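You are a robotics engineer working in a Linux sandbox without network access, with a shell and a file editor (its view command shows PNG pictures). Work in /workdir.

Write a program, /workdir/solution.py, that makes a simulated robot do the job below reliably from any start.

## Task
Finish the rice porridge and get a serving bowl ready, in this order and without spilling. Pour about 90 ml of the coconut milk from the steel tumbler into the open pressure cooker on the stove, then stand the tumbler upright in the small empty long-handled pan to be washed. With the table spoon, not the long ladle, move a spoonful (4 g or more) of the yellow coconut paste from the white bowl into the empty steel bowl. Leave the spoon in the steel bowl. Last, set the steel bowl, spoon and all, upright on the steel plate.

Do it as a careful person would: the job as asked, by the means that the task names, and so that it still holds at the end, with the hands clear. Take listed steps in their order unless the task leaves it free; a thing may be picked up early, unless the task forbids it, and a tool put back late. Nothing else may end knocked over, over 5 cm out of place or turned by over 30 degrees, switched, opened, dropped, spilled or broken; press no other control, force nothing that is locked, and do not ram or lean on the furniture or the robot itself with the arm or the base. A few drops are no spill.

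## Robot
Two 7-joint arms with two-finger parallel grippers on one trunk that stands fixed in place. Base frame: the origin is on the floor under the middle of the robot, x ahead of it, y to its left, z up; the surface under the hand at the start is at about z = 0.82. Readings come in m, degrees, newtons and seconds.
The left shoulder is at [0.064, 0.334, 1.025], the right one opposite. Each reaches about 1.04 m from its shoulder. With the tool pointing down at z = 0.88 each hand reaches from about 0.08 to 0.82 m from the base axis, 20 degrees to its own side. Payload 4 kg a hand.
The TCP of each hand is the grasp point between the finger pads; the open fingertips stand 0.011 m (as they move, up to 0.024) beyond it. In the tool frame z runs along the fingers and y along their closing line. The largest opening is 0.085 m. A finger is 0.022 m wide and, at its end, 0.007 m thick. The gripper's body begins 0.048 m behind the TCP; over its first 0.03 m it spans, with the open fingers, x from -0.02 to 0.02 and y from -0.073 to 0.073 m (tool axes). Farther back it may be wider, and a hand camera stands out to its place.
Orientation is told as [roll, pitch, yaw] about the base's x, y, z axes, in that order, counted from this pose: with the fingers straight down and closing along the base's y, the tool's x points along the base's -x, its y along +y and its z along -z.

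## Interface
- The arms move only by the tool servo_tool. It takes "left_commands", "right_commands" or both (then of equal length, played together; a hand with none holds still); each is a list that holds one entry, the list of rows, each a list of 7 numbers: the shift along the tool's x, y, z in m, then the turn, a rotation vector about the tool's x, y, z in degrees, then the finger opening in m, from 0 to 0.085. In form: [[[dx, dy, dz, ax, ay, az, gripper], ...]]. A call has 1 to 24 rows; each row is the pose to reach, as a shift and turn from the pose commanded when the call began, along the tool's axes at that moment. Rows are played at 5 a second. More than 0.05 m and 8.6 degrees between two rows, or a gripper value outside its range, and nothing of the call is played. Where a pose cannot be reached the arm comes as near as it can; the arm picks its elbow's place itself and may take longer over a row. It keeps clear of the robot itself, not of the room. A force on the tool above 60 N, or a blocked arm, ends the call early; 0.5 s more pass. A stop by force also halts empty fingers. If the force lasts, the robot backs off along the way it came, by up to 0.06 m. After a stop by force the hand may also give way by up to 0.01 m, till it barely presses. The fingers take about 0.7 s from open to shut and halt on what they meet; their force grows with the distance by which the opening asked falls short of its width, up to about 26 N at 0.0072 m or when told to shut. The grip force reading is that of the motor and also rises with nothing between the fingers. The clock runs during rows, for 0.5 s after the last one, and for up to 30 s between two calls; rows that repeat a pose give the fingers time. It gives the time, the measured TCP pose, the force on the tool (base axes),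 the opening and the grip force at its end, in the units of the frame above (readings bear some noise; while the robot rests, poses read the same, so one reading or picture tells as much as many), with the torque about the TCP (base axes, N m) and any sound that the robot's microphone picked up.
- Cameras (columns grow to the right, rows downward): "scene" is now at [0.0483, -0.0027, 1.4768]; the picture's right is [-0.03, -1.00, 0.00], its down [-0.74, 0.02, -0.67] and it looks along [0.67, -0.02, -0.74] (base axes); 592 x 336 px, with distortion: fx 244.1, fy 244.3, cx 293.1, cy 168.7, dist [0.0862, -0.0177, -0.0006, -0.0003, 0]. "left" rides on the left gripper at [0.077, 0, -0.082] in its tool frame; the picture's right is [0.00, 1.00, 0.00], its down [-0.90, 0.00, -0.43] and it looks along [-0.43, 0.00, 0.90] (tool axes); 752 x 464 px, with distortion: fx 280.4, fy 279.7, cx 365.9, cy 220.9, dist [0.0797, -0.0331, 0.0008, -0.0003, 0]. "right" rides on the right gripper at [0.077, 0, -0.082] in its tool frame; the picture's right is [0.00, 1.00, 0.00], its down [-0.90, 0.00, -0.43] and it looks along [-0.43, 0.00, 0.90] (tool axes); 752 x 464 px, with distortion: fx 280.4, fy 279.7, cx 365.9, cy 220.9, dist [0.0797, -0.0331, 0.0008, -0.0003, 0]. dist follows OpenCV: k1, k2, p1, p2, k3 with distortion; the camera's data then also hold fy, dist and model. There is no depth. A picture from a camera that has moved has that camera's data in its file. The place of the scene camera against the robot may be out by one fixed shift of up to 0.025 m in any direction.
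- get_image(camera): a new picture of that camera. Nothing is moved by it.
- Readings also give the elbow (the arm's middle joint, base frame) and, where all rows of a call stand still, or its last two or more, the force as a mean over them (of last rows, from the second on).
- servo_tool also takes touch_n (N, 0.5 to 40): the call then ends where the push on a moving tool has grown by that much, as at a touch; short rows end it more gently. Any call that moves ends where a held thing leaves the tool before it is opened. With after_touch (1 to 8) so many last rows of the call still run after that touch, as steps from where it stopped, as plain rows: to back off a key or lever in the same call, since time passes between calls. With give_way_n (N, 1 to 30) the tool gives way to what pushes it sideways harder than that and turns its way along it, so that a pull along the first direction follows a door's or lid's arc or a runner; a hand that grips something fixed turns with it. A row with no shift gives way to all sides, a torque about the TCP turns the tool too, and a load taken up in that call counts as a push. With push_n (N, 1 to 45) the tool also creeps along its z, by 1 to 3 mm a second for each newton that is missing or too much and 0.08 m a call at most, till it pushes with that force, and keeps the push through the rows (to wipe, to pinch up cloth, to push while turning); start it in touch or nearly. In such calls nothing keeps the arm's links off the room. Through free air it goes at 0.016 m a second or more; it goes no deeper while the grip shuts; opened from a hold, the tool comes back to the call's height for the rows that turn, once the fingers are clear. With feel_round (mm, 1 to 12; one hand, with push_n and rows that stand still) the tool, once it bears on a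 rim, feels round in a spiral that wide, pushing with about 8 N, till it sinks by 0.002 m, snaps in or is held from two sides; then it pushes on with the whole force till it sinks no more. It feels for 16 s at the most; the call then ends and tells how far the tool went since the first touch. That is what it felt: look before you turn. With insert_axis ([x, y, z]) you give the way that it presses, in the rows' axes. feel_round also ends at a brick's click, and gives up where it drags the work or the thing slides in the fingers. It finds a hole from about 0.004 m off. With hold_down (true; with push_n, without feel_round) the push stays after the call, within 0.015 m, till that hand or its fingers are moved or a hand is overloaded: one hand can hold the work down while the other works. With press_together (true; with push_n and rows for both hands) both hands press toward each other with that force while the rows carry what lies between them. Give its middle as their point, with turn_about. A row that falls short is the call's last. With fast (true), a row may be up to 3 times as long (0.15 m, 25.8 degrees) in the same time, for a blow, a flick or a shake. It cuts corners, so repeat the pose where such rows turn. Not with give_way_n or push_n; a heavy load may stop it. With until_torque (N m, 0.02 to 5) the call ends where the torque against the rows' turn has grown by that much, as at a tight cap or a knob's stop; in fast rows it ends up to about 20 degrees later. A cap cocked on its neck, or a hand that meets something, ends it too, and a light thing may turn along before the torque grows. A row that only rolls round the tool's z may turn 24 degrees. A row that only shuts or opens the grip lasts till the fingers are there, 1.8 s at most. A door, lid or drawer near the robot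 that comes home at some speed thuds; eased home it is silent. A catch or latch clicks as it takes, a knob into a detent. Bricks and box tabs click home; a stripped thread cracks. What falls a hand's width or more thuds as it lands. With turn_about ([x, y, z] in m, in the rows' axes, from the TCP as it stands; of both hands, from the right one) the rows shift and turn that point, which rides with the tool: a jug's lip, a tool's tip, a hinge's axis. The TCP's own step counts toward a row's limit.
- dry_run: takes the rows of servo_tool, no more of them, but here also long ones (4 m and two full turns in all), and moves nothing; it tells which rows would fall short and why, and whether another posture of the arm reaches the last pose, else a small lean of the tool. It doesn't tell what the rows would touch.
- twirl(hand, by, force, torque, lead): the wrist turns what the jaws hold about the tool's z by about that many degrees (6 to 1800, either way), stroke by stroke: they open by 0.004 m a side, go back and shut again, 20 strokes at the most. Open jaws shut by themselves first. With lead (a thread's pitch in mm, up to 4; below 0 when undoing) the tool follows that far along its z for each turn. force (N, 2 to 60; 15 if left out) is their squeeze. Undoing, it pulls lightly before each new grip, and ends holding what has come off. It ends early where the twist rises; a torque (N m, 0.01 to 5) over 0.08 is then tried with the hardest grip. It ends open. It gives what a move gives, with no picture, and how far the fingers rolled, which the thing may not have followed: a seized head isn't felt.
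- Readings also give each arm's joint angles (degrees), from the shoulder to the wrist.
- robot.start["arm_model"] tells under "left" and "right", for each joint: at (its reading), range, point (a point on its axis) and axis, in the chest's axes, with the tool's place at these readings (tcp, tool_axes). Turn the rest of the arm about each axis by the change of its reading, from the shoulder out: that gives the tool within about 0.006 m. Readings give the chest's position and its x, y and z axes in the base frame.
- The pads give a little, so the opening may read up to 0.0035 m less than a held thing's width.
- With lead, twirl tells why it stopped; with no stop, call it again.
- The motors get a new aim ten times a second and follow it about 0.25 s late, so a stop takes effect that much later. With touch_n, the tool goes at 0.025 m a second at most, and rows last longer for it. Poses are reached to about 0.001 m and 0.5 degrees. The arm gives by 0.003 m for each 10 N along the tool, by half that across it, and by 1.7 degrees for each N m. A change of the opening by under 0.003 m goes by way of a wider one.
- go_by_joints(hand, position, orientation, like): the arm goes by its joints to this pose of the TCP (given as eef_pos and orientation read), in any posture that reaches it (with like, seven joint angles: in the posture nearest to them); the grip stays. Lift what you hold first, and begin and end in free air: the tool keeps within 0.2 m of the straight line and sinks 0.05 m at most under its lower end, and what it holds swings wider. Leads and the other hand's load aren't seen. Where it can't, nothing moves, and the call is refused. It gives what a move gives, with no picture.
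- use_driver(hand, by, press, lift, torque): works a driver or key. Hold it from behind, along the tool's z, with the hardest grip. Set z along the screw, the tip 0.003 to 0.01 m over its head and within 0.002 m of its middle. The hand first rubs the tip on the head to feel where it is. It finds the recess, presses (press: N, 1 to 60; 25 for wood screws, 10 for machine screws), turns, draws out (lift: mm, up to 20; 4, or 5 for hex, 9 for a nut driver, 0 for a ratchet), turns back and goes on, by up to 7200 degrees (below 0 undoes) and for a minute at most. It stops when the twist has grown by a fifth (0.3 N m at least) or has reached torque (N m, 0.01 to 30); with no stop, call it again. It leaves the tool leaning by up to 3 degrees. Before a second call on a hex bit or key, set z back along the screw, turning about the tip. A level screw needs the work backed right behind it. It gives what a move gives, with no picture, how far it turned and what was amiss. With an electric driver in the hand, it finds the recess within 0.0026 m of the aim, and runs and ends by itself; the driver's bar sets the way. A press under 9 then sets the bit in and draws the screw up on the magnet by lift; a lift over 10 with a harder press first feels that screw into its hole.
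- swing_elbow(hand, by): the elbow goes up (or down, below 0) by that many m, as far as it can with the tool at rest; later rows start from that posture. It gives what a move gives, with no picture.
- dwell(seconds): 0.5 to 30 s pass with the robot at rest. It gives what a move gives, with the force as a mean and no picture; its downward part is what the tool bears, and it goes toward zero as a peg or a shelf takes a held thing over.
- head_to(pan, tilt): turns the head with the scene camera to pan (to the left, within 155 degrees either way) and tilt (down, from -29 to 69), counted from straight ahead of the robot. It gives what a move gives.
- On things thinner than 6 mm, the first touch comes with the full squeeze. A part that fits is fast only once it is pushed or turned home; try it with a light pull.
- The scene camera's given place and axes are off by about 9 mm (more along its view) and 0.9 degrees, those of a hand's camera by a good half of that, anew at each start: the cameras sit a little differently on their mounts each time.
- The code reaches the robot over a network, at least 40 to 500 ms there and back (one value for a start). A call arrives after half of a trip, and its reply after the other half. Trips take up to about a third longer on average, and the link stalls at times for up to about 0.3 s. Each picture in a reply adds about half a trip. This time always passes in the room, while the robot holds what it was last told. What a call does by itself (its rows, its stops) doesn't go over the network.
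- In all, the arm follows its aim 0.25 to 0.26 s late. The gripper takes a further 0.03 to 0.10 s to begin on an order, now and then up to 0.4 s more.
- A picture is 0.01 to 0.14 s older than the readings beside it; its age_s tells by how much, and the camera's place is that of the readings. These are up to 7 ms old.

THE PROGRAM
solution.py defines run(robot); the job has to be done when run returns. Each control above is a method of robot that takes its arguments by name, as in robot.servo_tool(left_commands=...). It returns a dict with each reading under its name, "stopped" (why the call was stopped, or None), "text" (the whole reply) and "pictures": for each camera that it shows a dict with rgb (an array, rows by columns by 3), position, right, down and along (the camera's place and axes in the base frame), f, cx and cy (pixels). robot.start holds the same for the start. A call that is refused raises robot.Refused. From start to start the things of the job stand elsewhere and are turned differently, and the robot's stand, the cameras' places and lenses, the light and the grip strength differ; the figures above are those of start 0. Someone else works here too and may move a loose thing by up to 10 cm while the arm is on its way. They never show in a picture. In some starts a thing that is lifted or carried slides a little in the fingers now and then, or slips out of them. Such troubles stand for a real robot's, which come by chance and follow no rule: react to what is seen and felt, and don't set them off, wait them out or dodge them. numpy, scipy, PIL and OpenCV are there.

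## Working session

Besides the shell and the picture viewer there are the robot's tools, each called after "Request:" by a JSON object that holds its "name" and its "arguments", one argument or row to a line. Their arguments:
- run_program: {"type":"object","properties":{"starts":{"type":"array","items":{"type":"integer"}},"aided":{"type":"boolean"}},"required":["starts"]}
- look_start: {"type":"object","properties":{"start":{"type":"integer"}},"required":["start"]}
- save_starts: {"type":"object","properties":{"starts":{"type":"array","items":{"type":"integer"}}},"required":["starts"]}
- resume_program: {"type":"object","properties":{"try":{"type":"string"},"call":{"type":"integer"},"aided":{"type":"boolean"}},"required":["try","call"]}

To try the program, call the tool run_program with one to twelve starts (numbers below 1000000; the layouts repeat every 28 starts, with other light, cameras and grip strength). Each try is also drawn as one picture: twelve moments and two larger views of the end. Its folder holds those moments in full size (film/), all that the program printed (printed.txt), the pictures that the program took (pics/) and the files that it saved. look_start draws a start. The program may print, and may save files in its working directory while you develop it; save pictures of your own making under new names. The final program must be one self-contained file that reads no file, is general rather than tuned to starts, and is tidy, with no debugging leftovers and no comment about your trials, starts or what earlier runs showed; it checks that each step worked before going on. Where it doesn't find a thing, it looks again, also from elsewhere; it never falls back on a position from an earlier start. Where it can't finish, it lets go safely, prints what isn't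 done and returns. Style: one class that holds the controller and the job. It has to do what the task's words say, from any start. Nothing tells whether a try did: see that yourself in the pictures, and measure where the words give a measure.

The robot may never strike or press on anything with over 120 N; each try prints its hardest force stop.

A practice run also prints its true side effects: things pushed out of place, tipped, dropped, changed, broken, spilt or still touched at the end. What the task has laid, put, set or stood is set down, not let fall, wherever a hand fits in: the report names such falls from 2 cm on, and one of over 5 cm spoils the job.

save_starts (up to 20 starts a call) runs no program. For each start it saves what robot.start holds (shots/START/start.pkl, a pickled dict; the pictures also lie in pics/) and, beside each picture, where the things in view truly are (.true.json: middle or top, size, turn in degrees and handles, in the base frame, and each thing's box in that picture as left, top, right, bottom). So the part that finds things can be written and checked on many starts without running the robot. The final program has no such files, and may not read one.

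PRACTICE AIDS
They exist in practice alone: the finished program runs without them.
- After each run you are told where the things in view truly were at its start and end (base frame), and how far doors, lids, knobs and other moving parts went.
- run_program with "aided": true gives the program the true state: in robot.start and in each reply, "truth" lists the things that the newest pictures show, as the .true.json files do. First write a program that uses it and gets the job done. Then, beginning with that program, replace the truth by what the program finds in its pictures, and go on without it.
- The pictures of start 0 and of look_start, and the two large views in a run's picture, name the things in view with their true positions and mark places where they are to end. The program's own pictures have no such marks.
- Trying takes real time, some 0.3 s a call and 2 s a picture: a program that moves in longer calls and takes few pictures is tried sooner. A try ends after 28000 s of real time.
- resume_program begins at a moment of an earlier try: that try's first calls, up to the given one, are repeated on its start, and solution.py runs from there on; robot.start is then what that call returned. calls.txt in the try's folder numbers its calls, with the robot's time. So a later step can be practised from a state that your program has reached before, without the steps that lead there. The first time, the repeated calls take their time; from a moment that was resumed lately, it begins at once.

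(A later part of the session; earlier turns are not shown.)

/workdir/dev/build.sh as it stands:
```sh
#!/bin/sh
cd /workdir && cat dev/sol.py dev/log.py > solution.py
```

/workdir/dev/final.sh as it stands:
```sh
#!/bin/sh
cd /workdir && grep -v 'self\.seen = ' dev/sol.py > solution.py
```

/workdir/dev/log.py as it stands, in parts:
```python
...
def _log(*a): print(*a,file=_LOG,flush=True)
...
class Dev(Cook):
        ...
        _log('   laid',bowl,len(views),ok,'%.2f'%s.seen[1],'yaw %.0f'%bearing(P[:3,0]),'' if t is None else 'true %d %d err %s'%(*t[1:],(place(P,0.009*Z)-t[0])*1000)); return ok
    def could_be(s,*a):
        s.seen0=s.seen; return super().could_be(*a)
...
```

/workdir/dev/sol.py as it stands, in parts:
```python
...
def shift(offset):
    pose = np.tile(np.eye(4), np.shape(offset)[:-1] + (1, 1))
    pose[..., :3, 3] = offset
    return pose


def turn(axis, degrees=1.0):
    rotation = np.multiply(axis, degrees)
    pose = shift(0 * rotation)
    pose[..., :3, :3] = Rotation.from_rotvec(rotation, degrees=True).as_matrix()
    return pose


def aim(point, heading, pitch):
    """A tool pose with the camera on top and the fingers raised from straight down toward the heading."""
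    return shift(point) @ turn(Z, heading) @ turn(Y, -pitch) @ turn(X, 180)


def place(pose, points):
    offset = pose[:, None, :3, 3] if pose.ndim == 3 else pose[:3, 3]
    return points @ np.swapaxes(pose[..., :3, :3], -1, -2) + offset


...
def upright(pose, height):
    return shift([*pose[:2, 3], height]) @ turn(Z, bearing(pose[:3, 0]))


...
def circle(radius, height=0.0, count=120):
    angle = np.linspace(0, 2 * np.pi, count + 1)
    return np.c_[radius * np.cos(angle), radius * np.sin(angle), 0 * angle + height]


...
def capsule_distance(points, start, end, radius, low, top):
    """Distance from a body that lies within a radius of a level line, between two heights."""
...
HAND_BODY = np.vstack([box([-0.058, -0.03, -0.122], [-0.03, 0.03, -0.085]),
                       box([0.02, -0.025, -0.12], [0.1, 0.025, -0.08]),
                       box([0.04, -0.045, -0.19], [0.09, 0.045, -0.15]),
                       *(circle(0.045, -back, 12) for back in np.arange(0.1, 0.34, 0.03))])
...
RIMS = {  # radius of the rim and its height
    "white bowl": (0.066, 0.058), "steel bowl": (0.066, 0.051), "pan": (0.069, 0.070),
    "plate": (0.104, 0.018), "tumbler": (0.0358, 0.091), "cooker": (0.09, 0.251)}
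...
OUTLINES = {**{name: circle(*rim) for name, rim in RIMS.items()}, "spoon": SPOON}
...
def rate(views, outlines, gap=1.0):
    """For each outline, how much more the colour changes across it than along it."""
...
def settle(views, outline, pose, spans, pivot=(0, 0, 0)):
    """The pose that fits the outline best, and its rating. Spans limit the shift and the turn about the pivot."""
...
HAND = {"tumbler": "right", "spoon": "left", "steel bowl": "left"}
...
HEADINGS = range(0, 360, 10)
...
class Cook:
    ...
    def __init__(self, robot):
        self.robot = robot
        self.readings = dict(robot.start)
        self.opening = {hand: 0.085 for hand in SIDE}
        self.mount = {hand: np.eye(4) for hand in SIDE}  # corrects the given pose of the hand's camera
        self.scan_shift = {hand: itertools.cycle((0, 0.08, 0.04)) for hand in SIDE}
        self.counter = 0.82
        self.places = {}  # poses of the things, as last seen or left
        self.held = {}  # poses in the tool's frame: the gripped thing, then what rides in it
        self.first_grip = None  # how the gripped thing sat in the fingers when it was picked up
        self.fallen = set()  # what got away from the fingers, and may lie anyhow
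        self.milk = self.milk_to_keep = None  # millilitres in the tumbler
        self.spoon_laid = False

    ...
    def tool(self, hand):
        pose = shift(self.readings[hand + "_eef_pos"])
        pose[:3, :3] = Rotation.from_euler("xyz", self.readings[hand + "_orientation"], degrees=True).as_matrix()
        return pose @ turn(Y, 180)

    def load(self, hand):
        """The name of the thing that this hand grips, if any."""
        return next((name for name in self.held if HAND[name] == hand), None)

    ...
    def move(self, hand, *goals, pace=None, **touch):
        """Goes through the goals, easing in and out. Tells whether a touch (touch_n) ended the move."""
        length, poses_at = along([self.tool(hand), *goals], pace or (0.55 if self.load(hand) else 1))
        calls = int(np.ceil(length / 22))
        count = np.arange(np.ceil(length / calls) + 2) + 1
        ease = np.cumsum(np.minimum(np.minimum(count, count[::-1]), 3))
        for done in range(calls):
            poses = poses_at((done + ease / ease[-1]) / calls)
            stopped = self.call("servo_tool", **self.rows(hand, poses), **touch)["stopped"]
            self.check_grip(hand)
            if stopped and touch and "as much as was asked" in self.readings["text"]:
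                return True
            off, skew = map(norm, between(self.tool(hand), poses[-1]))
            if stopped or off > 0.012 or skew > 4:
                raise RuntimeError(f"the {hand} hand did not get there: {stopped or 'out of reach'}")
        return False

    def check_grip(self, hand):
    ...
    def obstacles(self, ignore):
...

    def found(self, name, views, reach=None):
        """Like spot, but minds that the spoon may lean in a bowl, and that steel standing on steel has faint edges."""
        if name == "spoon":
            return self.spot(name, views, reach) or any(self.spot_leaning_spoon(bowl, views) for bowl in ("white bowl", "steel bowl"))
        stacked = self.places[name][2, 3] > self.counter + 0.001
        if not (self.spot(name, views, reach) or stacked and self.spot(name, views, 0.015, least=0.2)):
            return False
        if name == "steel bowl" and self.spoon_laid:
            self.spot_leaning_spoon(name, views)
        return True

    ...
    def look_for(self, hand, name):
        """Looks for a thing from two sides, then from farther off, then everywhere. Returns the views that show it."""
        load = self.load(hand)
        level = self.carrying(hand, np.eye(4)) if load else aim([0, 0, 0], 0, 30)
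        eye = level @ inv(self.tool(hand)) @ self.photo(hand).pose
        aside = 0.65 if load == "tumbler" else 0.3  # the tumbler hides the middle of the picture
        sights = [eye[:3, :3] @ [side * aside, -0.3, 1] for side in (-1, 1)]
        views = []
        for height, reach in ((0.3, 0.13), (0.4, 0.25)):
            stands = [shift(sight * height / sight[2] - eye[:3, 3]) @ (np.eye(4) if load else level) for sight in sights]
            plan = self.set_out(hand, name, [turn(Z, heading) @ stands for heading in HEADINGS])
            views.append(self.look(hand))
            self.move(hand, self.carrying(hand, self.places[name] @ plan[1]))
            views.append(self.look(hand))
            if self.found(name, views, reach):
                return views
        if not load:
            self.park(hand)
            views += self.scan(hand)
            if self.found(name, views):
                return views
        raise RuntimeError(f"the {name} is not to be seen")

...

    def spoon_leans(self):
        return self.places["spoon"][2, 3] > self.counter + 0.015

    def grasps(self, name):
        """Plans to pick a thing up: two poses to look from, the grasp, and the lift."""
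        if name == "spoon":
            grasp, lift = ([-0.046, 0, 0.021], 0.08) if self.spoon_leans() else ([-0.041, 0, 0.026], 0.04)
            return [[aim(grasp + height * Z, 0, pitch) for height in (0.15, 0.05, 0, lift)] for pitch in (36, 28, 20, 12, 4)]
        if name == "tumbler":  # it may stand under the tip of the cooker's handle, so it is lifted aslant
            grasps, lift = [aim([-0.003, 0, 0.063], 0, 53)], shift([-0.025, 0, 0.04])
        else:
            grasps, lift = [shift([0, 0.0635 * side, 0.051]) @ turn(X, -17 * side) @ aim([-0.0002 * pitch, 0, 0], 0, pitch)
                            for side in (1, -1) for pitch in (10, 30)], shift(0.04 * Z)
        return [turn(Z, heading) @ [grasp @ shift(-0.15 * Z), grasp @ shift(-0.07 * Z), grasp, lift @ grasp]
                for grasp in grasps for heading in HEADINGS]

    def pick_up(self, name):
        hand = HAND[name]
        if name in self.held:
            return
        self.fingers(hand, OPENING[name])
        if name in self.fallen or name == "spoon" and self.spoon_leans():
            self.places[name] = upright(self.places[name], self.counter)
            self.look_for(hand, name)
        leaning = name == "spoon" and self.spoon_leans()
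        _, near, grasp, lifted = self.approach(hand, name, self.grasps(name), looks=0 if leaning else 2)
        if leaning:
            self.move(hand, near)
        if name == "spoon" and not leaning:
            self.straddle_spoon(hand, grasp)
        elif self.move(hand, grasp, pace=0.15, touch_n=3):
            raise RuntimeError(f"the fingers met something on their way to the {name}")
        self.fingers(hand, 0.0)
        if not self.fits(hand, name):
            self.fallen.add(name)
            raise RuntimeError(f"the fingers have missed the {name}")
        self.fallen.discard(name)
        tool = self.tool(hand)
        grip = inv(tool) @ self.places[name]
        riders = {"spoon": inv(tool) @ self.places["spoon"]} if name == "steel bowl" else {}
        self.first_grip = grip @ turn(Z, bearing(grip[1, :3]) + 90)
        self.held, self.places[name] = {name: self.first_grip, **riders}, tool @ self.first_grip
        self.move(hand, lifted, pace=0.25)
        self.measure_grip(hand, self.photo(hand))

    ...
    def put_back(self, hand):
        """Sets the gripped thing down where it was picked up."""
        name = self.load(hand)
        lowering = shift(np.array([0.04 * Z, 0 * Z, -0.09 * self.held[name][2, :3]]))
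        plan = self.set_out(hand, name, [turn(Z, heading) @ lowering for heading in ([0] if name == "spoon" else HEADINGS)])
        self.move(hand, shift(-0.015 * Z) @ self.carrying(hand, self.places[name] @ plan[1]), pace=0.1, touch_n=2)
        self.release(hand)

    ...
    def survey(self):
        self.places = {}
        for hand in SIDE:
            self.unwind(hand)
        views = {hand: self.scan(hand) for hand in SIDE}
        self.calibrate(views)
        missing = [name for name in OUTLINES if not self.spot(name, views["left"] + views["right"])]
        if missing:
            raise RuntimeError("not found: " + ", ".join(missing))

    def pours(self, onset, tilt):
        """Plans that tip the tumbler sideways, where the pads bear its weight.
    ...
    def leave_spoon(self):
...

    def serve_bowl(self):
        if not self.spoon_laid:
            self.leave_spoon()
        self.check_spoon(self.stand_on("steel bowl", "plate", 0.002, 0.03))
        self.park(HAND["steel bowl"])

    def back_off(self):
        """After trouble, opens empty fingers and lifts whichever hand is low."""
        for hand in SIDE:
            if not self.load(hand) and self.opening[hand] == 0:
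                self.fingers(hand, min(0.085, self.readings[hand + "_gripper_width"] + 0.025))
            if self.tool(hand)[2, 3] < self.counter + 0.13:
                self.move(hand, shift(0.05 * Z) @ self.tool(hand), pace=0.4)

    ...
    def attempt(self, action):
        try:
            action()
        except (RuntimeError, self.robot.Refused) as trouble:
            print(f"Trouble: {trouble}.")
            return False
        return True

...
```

View /workdir/runs/028_start1017/film.png

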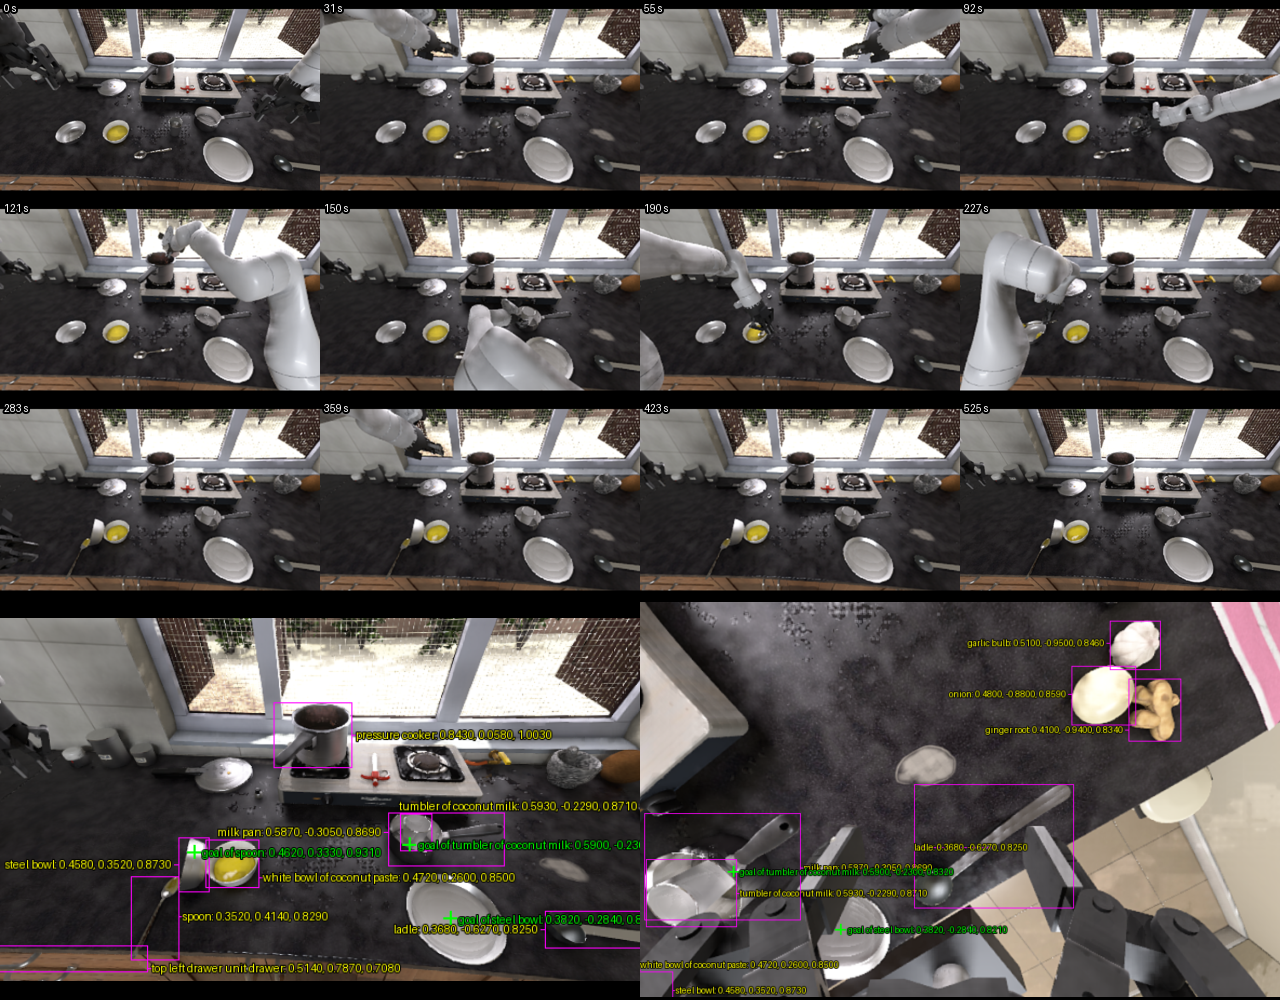

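```bash
cd /workdir; awk 'NR>=150 && NR<=166' runs/028_start1017/calls.txt | cut -c1-160 | tr '\n' ';'; echo; grep -n -B3 -A3 "get_image" runs/028_start1013/calls.txt | awk -F'[-:]' '{print $2}' | awk '$1>=145 && $1<=185' | tr '\n' ';'; echo; python3 - <<'E'
import json,glob,cv2,numpy as np
d='/workdir/runs/028_start1017/pics/'
ims=[cv2.resize(cv2.imread(d+n+'_left.png'),None,fx=0.8,fy=0.8,interpolation=cv2.INTER_AREA) for n in ('151','157','189','192')]
cv2.imwrite('/workdir/out/a.png',np.vstack([np.hstack(ims[:2]),np.hstack(ims[2:])]))
for n in ('157','185'): print(n,json.load(open(d+n+'_left.json'))['position'])
E
```

```text
150 261.5 s dry_run;151 261.6 s dry_run;152 261.8 s dry_run;153 266.0 s servo_tool;154 267.0 s servo_tool;155 267.8 s servo_tool;156 269.0 s dwell;157 269.1 s get_image;158 269.9 s dry_run;159 274.9 s servo_tool;160 276.1 s dwell;161 276.1 s get_image;162 278.3 s servo_tool;163 279.5 s dwell;164 279.6 s get_image;165 280.4 s dry_run;166 282.8 s servo_tool;
145 276.6 s servo_tool;146 277.8 s dwell;147 277.9 s get_image;148 280.4 s servo_tool;149 282.1 s dry_run;150 283.9 s servo_tool;151 285.1 s dwell;152 285.2 s get_image;153 286.8 s servo_tool;154 288.0 s dwell;155 288.1 s get_image;156 292.0 s servo_tool;157 293.2 s servo_tool;158 295.0 s servo_tool;159 296.2 s dwell;160 296.3 s get_image;161 297.5 s dry_run;162 299.4 s servo_tool;163 300.6 s servo_tool;164 301.6 s servo_tool;165 302.8 s dwell;166 302.9 s get_image;167 303.6 s dry_run;168 307.0 s servo_tool;169 308.2 s dwell;170 308.3 s get_image;171 310.4 s servo_tool;172 311.6 s dwell;173 311.7 s get_image;174 314.6 s dry_run;175 317.4 s servo_tool;176 318.6 s dwell;177 318.7 s get_image;178 320.3 s servo_tool;179 321.5 s dwell;180 321.6 s get_image;181 325.5 s servo_tool;182 326.7 s servo_tool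;183 328.5 s servo_tool;184 329.7 s dwell;185 329.8 s get_image;
157 [0.5574, 0.5516, 0.9992]
185 [0.5258, 0.2631, 1.0726]
```

View /workdir/out/a.png

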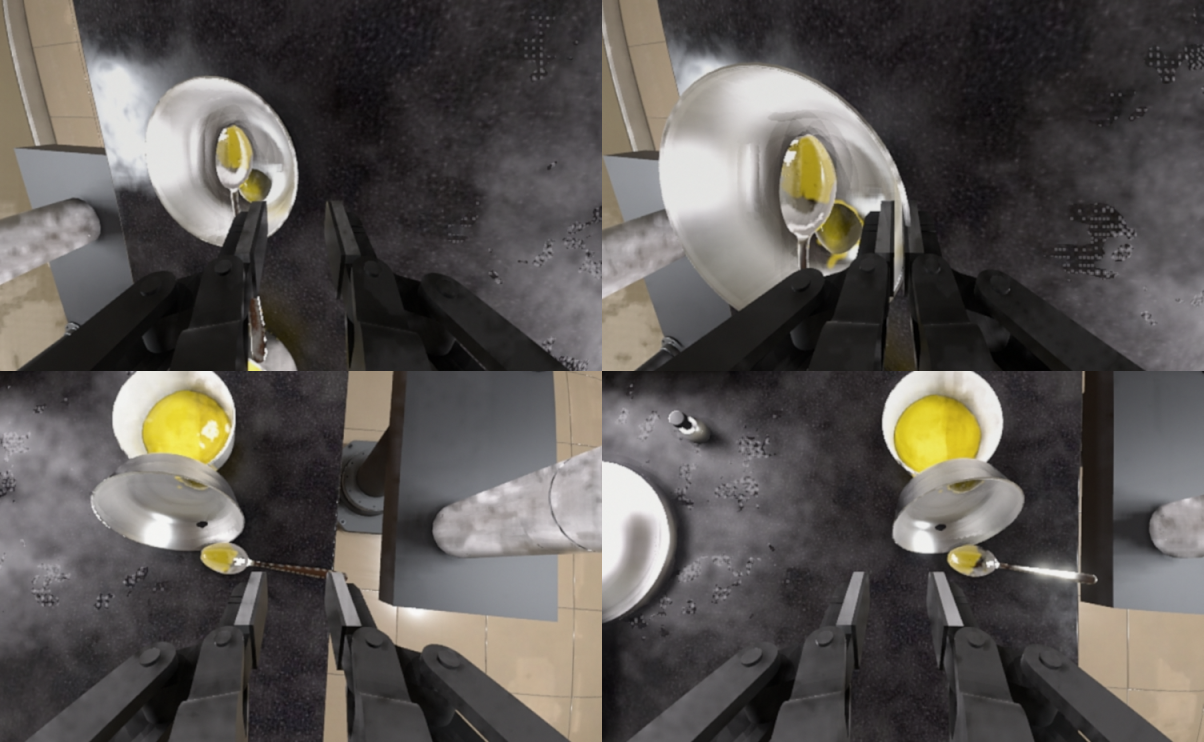

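```bash
cd /workdir; cat > solution.py <<'E'
def run(robot):
    print(robot.start["text"])
E
```

```text
(no output)
```

Request:
{"name": "resume_program", "arguments": {
  "try": "028_start1017",
  "call": 153,
  "aided": true
}}

```text
start 1017: the program ran to its end; ended at 266 s after 0 calls; force stops 0; side effects: kanji bowl tipped; picture: runs/029_start1017/film.png
truly, at the start (base frame, m): tumbler of coconut milk middle [0.512, -0.047, 0.866], turned -5.0 degrees; pressure cooker middle [0.843, 0.058, 1.003], turned -90.0 degrees; milk pan middle [0.587, -0.305, 0.869], turned -90.0 degrees; spoon middle [0.386, 0.061, 0.829], turned 106.0 degrees; white bowl of coconut paste middle [0.472, 0.26, 0.85], turned 117.0 degrees; steel bowl middle [0.464, 0.491, 0.845], turned -127.0 degrees; steel plate top [0.382, -0.284, 0.821], turned -97.0 degrees; steel plate middle [0.382, -0.284, 0.83], turned -97.0 degrees; ladle middle [0.368, -0.627, 0.825], turned -89.0 degrees; right burner knob middle [0.716, -0.291, 0.873], turned to 0.0 degrees (shut 0.0, open 180.0)
truly, at the end (base frame, m): tumbler of coconut milk middle [0.593, -0.229, 0.871], turned -126.0 degrees; pressure cooker middle [0.843, 0.058, 1.003], turned -90.0 degrees; milk pan middle [0.587, -0.305, 0.869], turned -90.0 degrees; spoon middle [0.352, 0.414, 0.829], turned -5.0 degrees; white bowl of coconut paste middle [0.472, 0.26, 0.85], turned 117.0 degrees; steel bowl middle [0.458, 0.352, 0.873], turned -174.0 degrees; steel plate top [0.382, -0.284, 0.821], turned -97.0 degrees; ladle middle [0.368, -0.627, 0.825], turned -89.0 degrees; pressure weight middle [0.785, 0.265, 0.837], turned -90.0 degrees; onion middle [0.48, -0.88, 0.859], turned -90.0 degrees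; left burner knob middle [0.716, 0.02, 0.873], turned to 0.0 degrees (shut 0.0, open 180.0); garlic bulb middle [0.51, -0.95, 0.846], turned -50.0 degrees; ginger root middle [0.41, -0.94, 0.834], turned -10.0 degrees
truly, parts that move: right burner knob turns from 0 (shut) to 180 (open) degrees: 0 at the start, 0 to 0 on the way, 0 at the end; top left drawer unit drawer slides from 0 (shut) to 475 (open) mm: 0 at the start, 0 to 0 on the way, 0 at the end; left burner knob turns from 0 (shut) to 180 (open) degrees: 0 at the start, 0 to 0 on the way, 0 at the end; lighter button slides from 0 (shut) to 14 (open) mm: -0 at the start, -0 to -0 on the way, -0 at the end; right pot cupboard door turns from 0 (shut) to 108 (open) degrees: 0 at the start, 0 to 0 on the way, 0 at the end; second left drawer unit drawer slides from 0 (shut) to 475 (open) mm: 0 at the start, 0 to 0 on the way, 0 at the end
time: 266.0
left_eef_pos: [0.4598, 0.2489, 0.9828]
left_orientation: [-16.6, 9.7, -148.6]
left_force: [-0.2, -0.1, 0.1]
left_ft_torque: [0.0, 0.02, 0.01]
left_gripper_width: 0.0
left_grasp_force: 21.0
left_joint angles: [34.2, 22.4, 14.1, 94.2, 12.9, 71.9, -58.5]
left_elbow: [0.196, 0.243, 1.4155]
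right_eef_pos: [0.5294, -0.6501, 1.1201]
right_orientation: [0.3, 10.0, 145.1]
right_force: [0.8, -0.4, 0.9]
right_ft_torque: [0.05, -0.01, 0.03]
right_gripper_width: 0.0782
right_grasp_force: 0.1
right_joint angles: [-36.0, 28.8, -3.6, 55.6, 2.3, 85.7, -1.9]
right_elbow: [0.2237, -0.4527, 1.3921]
left joints allow a turn about the tool's z of: [280.0, -190.0]
chest position: [-0.0001, -0.0001, 1.0248]
chest axes: [[1.0, 0.0, -0.0001], [0.0, 1.0, 0.0001], [0.0001, -0.0001, 1.0]]
head pan, tilt: [2.8, 42.6]
stopped in row 18 (left hand): the held thing left the tool; the commanded pose is now the measured one
```

```bash
cd /workdir; dev/final.sh; cmp solution.py dev/final_v6.py && echo "final restored"
```

```text
final restored
```

```bash
cd /workdir; python3 - <<'E'
s=open('dev/sol.py').read()
def rep(a,b):
    global s
    assert s.count(a)==1,(a,s.count(a))
    s=s.replace(a,b)
rep('''        self.places = {}  # poses of the things, as last seen or left
''','''        self.places = {}  # poses of the things, as last seen or left
        self.first_places = []  # where the things stood before the job began
''')
rep('''    def found(self, name, views, reach=None):
        """Like spot, but minds that the spoon may lean in a bowl, and that steel standing on steel has faint edges."""
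''','''    def spot_tipped_bowl(self, views):
        """Finds the steel bowl by its rim, where it has come to rest aslant. Notes its place and tells if it did."""
        radius, height = RIMS["steel bowl"]
        others = np.array([place(self.places[name], RIMS[name][1] * Z) for name in ("white bowl", "pan")])
        steps = np.arange(-0.2, 0.2, 0.012)
        middles = self.places["steel bowl"][:3, 3] + list(itertools.product(steps, steps, np.arange(0.054, 0.11, 0.012)))
        middles = middles[norm(middles[:, None] - others, axis=2).min(axis=1) > 0.025]
        rough = []
        for heading, tilt in itertools.product(range(0, 360, 15), range(15, 91, 15)):
            lean = turn(Z, heading) @ turn(Y, tilt) @ shift(-height * Z)
            ratings = rate(views, middles[:, None] + place(lean, circle(radius, height, 20)), 5)
            rough.append((ratings.max(), shift(middles[ratings.argmax()]) @ lean))
        fits = [settle(views, OUTLINES["steel bowl"], pose, [0.008, 0.008, 0.008, 8, 8, 0], height * Z)
                for _, pose in heapq.nlargest(12, rough, key=lambda fit: fit[0])]
        pose, rating = max(fits, key=lambda fit: fit[1])
        self.seen = ("tipped", rating, pose)
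        if rating > 0.3:
            poses = np.array([pose, pose @ shift(2 * height * Z) @ turn(X, 180)])  # the foot may be on either side of the rim
            poses = poses[poses[:, 2, 2] > -0.35]
            self.places["steel bowl"] = poses[rate(views, place(poses, circle(0.04)), 3).argmax()]
        return rating > 0.3

    def found(self, name, views, reach=None):
        """Like spot, but minds that things may lean, and that steel standing on steel has faint edges."""
''')
rep('''            return False
        if name == "steel bowl" and self.spoon_laid:''','''            return name == "steel bowl" and name in self.fallen and len(views) > 2 and self.spot_tipped_bowl(views)
        if name == "steel bowl" and self.spoon_laid:''')
rep('''        load = self.load(hand)
        level =''','''        if name in self.fallen or self.leans(name):
            self.places[name] = upright(self.places[name], self.counter)
        load = self.load(hand)
        level =''')
rep('''    def spoon_leans(self):
        return self.places["spoon"][2, 3] > self.counter + 0.015
''','''    def leans(self, name):
        """Whether a thing is propped up by another one."""
        return self.places[name][2, 3] > self.counter + 0.015

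    def free_place(self):
        """Of the places where things stood at first, the one that is now farthest from them all."""
        return max(self.first_places, key=lambda pose: min(capsule_distance(pose[:3, 3], *body) for body in self.obstacles(None)))
''')
rep('if self.spoon_leans() else ([-0.041','if self.leans(name) else ([-0.041')
rep('''            grasps, lift = [aim([-0.003, 0, 0.063], 0, 53)], shift([-0.025, 0, 0.04])
        else:
            grasps, lift = [shift([0, 0.0635 * side, 0.051]) @ turn(X, -17 * side) @ aim([-0.0002 * pitch, 0, 0], 0, pitch)
                            for side in (1, -1) for pitch in (10, 30)], shift(0.04 * Z)
        return [turn(Z, heading) @ [grasp @ shift(-0.15 * Z), grasp @ shift(-0.07 * Z), grasp, lift @ grasp]
                for grasp in grasps for heading in HEADINGS]
''','''            grasps, back = [aim([-0.003, 0, 0.063], 0, 53)], 0.025
        else:
            grasps, back = [shift([0, 0.0635 * side, 0.051]) @ turn(X, -17 * side) @ aim([-0.0002 * pitch, 0, 0], 0, pitch)
                            for side in (1, -1) for pitch in (10, 30)], 0
        lift = shift(np.outer([0, 0, 0, 0.04], self.places[name][2, :3]))
        plans = [lift @ turn(Z, heading) @ [grasp @ shift(-0.15 * Z), grasp @ shift(-0.07 * Z), grasp, shift(-back * X) @ grasp]
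                 for grasp in grasps for heading in HEADINGS]
        return [plan for plan in plans if place(self.places[name] @ plan, HAND_BODY)[..., 2].min() > self.counter + 0.04]
''')
rep('''        if name in self.fallen or name == "spoon" and self.spoon_leans():
            self.places[name] = upright(self.places[name], self.counter)
            self.look_for(hand, name)
        leaning = name == "spoon" and self.spoon_leans()
''','''        if name in self.fallen or name == "spoon" and self.leans(name):
            self.look_for(hand, name)
        leaning = self.leans(name)
''')
rep('''if name == "steel bowl" else {}
''','''if name == "steel bowl" and self.spoon_laid else {}
''')
rep('''        self.held, self.places[name] = {name: self.first_grip, **riders}, tool @ self.first_grip
''','''        self.held = {name: self.first_grip, **riders}
        self.places[name] = self.free_place() if leaning else tool @ self.first_grip
''')
rep('''        """Sets the gripped thing down where it was picked up."""''','''        """Sets the gripped thing down at its place on the counter."""''')
rep('''            raise RuntimeError("not found: " + ", ".join(missing))
''','''            raise RuntimeError("not found: " + ", ".join(missing))
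        self.first_places = list(self.places.values())
''')
rep('''    def serve_bowl(self):
        if not self.spoon_laid:
            self.leave_spoon()
''','''    def restore_bowl(self):
        """After trouble, sees to it that the steel bowl stands upright with the spoon in it."""
        name, hand = "steel bowl", HAND["steel bowl"]
        self.spoon_laid = False
        if name in self.fallen:
            self.found("spoon", self.look_for(hand, name))
            if self.leans(name):
                self.fallen.discard(name)
                self.pick_up(name)
            self.fallen.discard(name)
        if name in self.held:
            self.put_back(hand)
        self.leave_spoon()

    def serve_bowl(self):
        if "steel bowl" in self.fallen or not self.spoon_laid:
            self.restore_bowl()
''')
open('dev/sol.py','w').write(s)
l=open('dev/log.py').read()
if 'spot_tipped_bowl' not in l:
    l=l.replace("    def could_be(s,*a):","""    def spot_tipped_bowl(s,views):
        import time; t0=time.process_time(); ok=super().spot_tipped_bowl(views); t=s.T.get('steel bowl'); P=s.places['steel bowl'] if ok else s.seen[2]
        _log('   tipped',len(views),ok,'%.2f'%s.seen[1],P[:3,3],'axis',P[:3,2],'' if t is None else 'true tilt %d err %s'%(t[2],(place(P,0.025*Z)-t[0])*1000),'%.0f s'%(time.process_time()-t0)); return ok
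    def could_be(s,*a):""")
open('dev/log.py','w').write(l)
E
cat > dev/tip.py <<'E'


# ---- experiment: goes on from a moment at which the steel bowl has just been lost
def run(robot):
    c=Dev(robot); c.opening['left']=0.0; lost=upright(c.tool('left'),c.counter)
    c.robot.start.setdefault('arm_model',ARM)
    try:
        c.back_off(); c.move('left',shift(0.12*Z)@c.tool('left')); c.move('left',aim([0.5,0.42,1.12],-90,20))
        c.attempt(c.survey); c.first_places=list(c.places.values())+[shift([0.464,0.491,c.counter])]
        c.places['steel bowl']=c.places['spoon']=upright(lost,c.counter); c.places.setdefault('tumbler',c.places['pan'])
        c.fallen={'steel bowl'}; c.spoon_laid=True
        for afresh in (False,True)*3:
            if c.attempt(c.serve_bowl): print('served'); break
            c.attempt(c.back_off)
            if afresh: c.attempt(c.let_go)
    finally: pickle.dump(_P,open('pics.pkl','wb'))
E
python3 - <<'E'
import pickle,numpy as np
a=pickle.load(open('/workdir/shots/9/start.pkl','rb'))['arm_model']
def plain(x): return {k:plain(v) for k,v in x.items()} if isinstance(x,dict) else np.asarray(x).tolist()
open('/workdir/dev/arm.py','w').write('\nARM=%r\n'%plain(a))
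E
cat dev/sol.py dev/log.py dev/arm.py dev/tip.py > solution.py; python3 -m py_compile solution.py
```

```text
(no output)
```

Request:
{"name": "resume_program", "arguments": {
  "try": "028_start1017",
  "call": 153,
  "aided": true
}}

```text
start 1017: the program crashed; ended at 327 s after 31 calls; force stops 0; side effects: kanji bowl tipped; kanji bowl was dropped, not set down; picture: runs/030_start1017/film.png
truly, at the start (base frame, m): tumbler of coconut milk middle [0.512, -0.047, 0.866], turned -5.0 degrees; pressure cooker middle [0.843, 0.058, 1.003], turned -90.0 degrees; milk pan middle [0.587, -0.305, 0.869], turned -90.0 degrees; spoon middle [0.386, 0.061, 0.829], turned 106.0 degrees; white bowl of coconut paste middle [0.472, 0.26, 0.85], turned 117.0 degrees; steel bowl middle [0.464, 0.491, 0.845], turned -127.0 degrees; steel plate top [0.382, -0.284, 0.821], turned -97.0 degrees; steel plate middle [0.382, -0.284, 0.83], turned -97.0 degrees; ladle middle [0.368, -0.627, 0.825], turned -89.0 degrees; right burner knob middle [0.716, -0.291, 0.873], turned to 0.0 degrees (shut 0.0, open 180.0)
truly, at the end (base frame, m): tumbler of coconut milk middle [0.593, -0.229, 0.871], turned -126.0 degrees; pressure cooker middle [0.843, 0.058, 1.003], turned -90.0 degrees; milk pan middle [0.587, -0.305, 0.869], turned -90.0 degrees; spoon middle [0.376, 0.418, 0.84], turned -29.0 degrees; white bowl of coconut paste middle [0.472, 0.259, 0.85], turned 117.0 degrees; steel bowl middle [0.451, 0.375, 0.863], turned -166.0 degrees; steel plate top [0.382, -0.284, 0.821], turned -97.0 degrees; ladle middle [0.368, -0.627, 0.825], turned -89.0 degrees; onion middle [0.48, -0.88, 0.859], turned -90.0 degrees; garlic bulb middle [0.51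, -0.95, 0.846], turned -50.0 degrees; ginger root middle [0.41, -0.94, 0.834], turned -10.0 degrees; top left drawer unit drawer middle [0.514, 0.787, 0.708], slid to 0.0 (shut 0.0, open 0.475)
truly, parts that move: right burner knob turns from 0 (shut) to 180 (open) degrees: 0 at the start, 0 to 0 on the way, 0 at the end; left burner knob turns from 0 (shut) to 180 (open) degrees: 0 at the start, 0 to 0 on the way, 0 at the end; top left drawer unit drawer slides from 0 (shut) to 475 (open) mm: 0 at the start, 0 to 0 on the way, 0 at the end; lighter button slides from 0 (shut) to 14 (open) mm: -0 at the start, -0 to -0 on the way, -0 at the end
Trouble: not found: pan.
Traceback (most recent call last):
  File "solution.py", line 1138, in run
    c.places['steel bowl']=c.places['spoon']=upright(lost,c.counter); c.places.setdefault('tumbler',c.places['pan'])
                                                                                                    ~~~~~~~~^^^^^^^
KeyError: 'pan'
```

```bash
cd /workdir; cp dev/final_v6.py solution.py; cut -c1-170 runs/030_start1017/log.txt | grep -v " pic \|go way" | tail -50
```

```text
273 == survey call 3
   counter 0.8189
   spot white bowl 8 None True 0.84 [0.473 0.26 ] 0 err [1.43 0.51] yaw 117
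   spot steel bowl 8 None True 0.39 [ 0.592 -0.238] 0 err [ 141.49 -612.83] yaw -166
   spot pan 8 None False 0.29 [ 0.41  -0.264] 0 err [-180.8  -34.2] yaw -90
   spot plate 8 None True 0.81 [ 0.382 -0.284] 0 err [0.41 0.32] yaw -97
   spot tumbler 8 None True 0.57 [ 0.598 -0.229] 0 err [ 4.96 -0.2 ] yaw -126
   spot cooker 8 None True 0.61 [0.903 0.05 ] 156 err [2.2  1.26] yaw -90
   spot spoon 8 None True 0.39 [ 0.354 -0.585] 93 err [  -22.236 -1003.456] yaw -29
327 TROUBLE not found: pan call 31 [(0.0248, [-36.3, 28.8, -4.0, 55.5, 2.2, 85.7, -2.0]), (0.0848, [-36.8, 29.0, -4.9, 55.5, 2.8, 85.8, -2.3])]
```

```bash
cd /workdir && ls && ls dev && ls runs | tail -20 && cmp solution.py dev/final_v6.py && echo "solution is v6"; wc -l solution.py dev/sol.py dev/sol_v6.py
```

```text
__pycache__
dev
out
pics
runs
shots
solution.py
start0
arm.py
ba.py
base.py
br.py
build.sh
cam.py
core.py
dat.py
drop.py
e1.py
e2.py
e3.py
e4.py
e5.py
e6.py
e7.py
e8.py
e9.py
ends.py
final.sh
final_v6.py
inject.py
inject2.py
joints.py
kin.py
kk.sh
ksim.py
log.py
meas.py
mont.py
mp.py
off.py
plan_test.py
pv.py
sol.py
sol_v1.py
sol_v2.py
sol_v3.py
sol_v4.py
sol_v5.py
sol_v6.py
sv.py
t1.py
t10.py
t11.py
t12.py
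t13.py
t14.py
t15.py
t16.py
t17.py
t18.py
t19.py
t2.py
t20.py
t21.py
t22.py
t23.py
t24.py
t25.py
t26.py
t27.py
t28.py
t29.py
t3.py
t30.py
t4.py
t5.py
t6.py
t7.py
t8.py
t9.py
tip.py
vis.py
weigh.py
026_start24
026_start25
026_start26
026_start27
027_start57
027_start62
027_start68
027_start73
028_start1008
028_start1009
028_start1010
028_start1011
028_start1012
028_start1013
028_start1014
028_start1015
028_start1016
028_start1017
029_start1017
030_start1017
solution is v6
  1002 solution.py
  1051 dev/sol.py
  1004 dev/sol_v6.py
  3057 total
```

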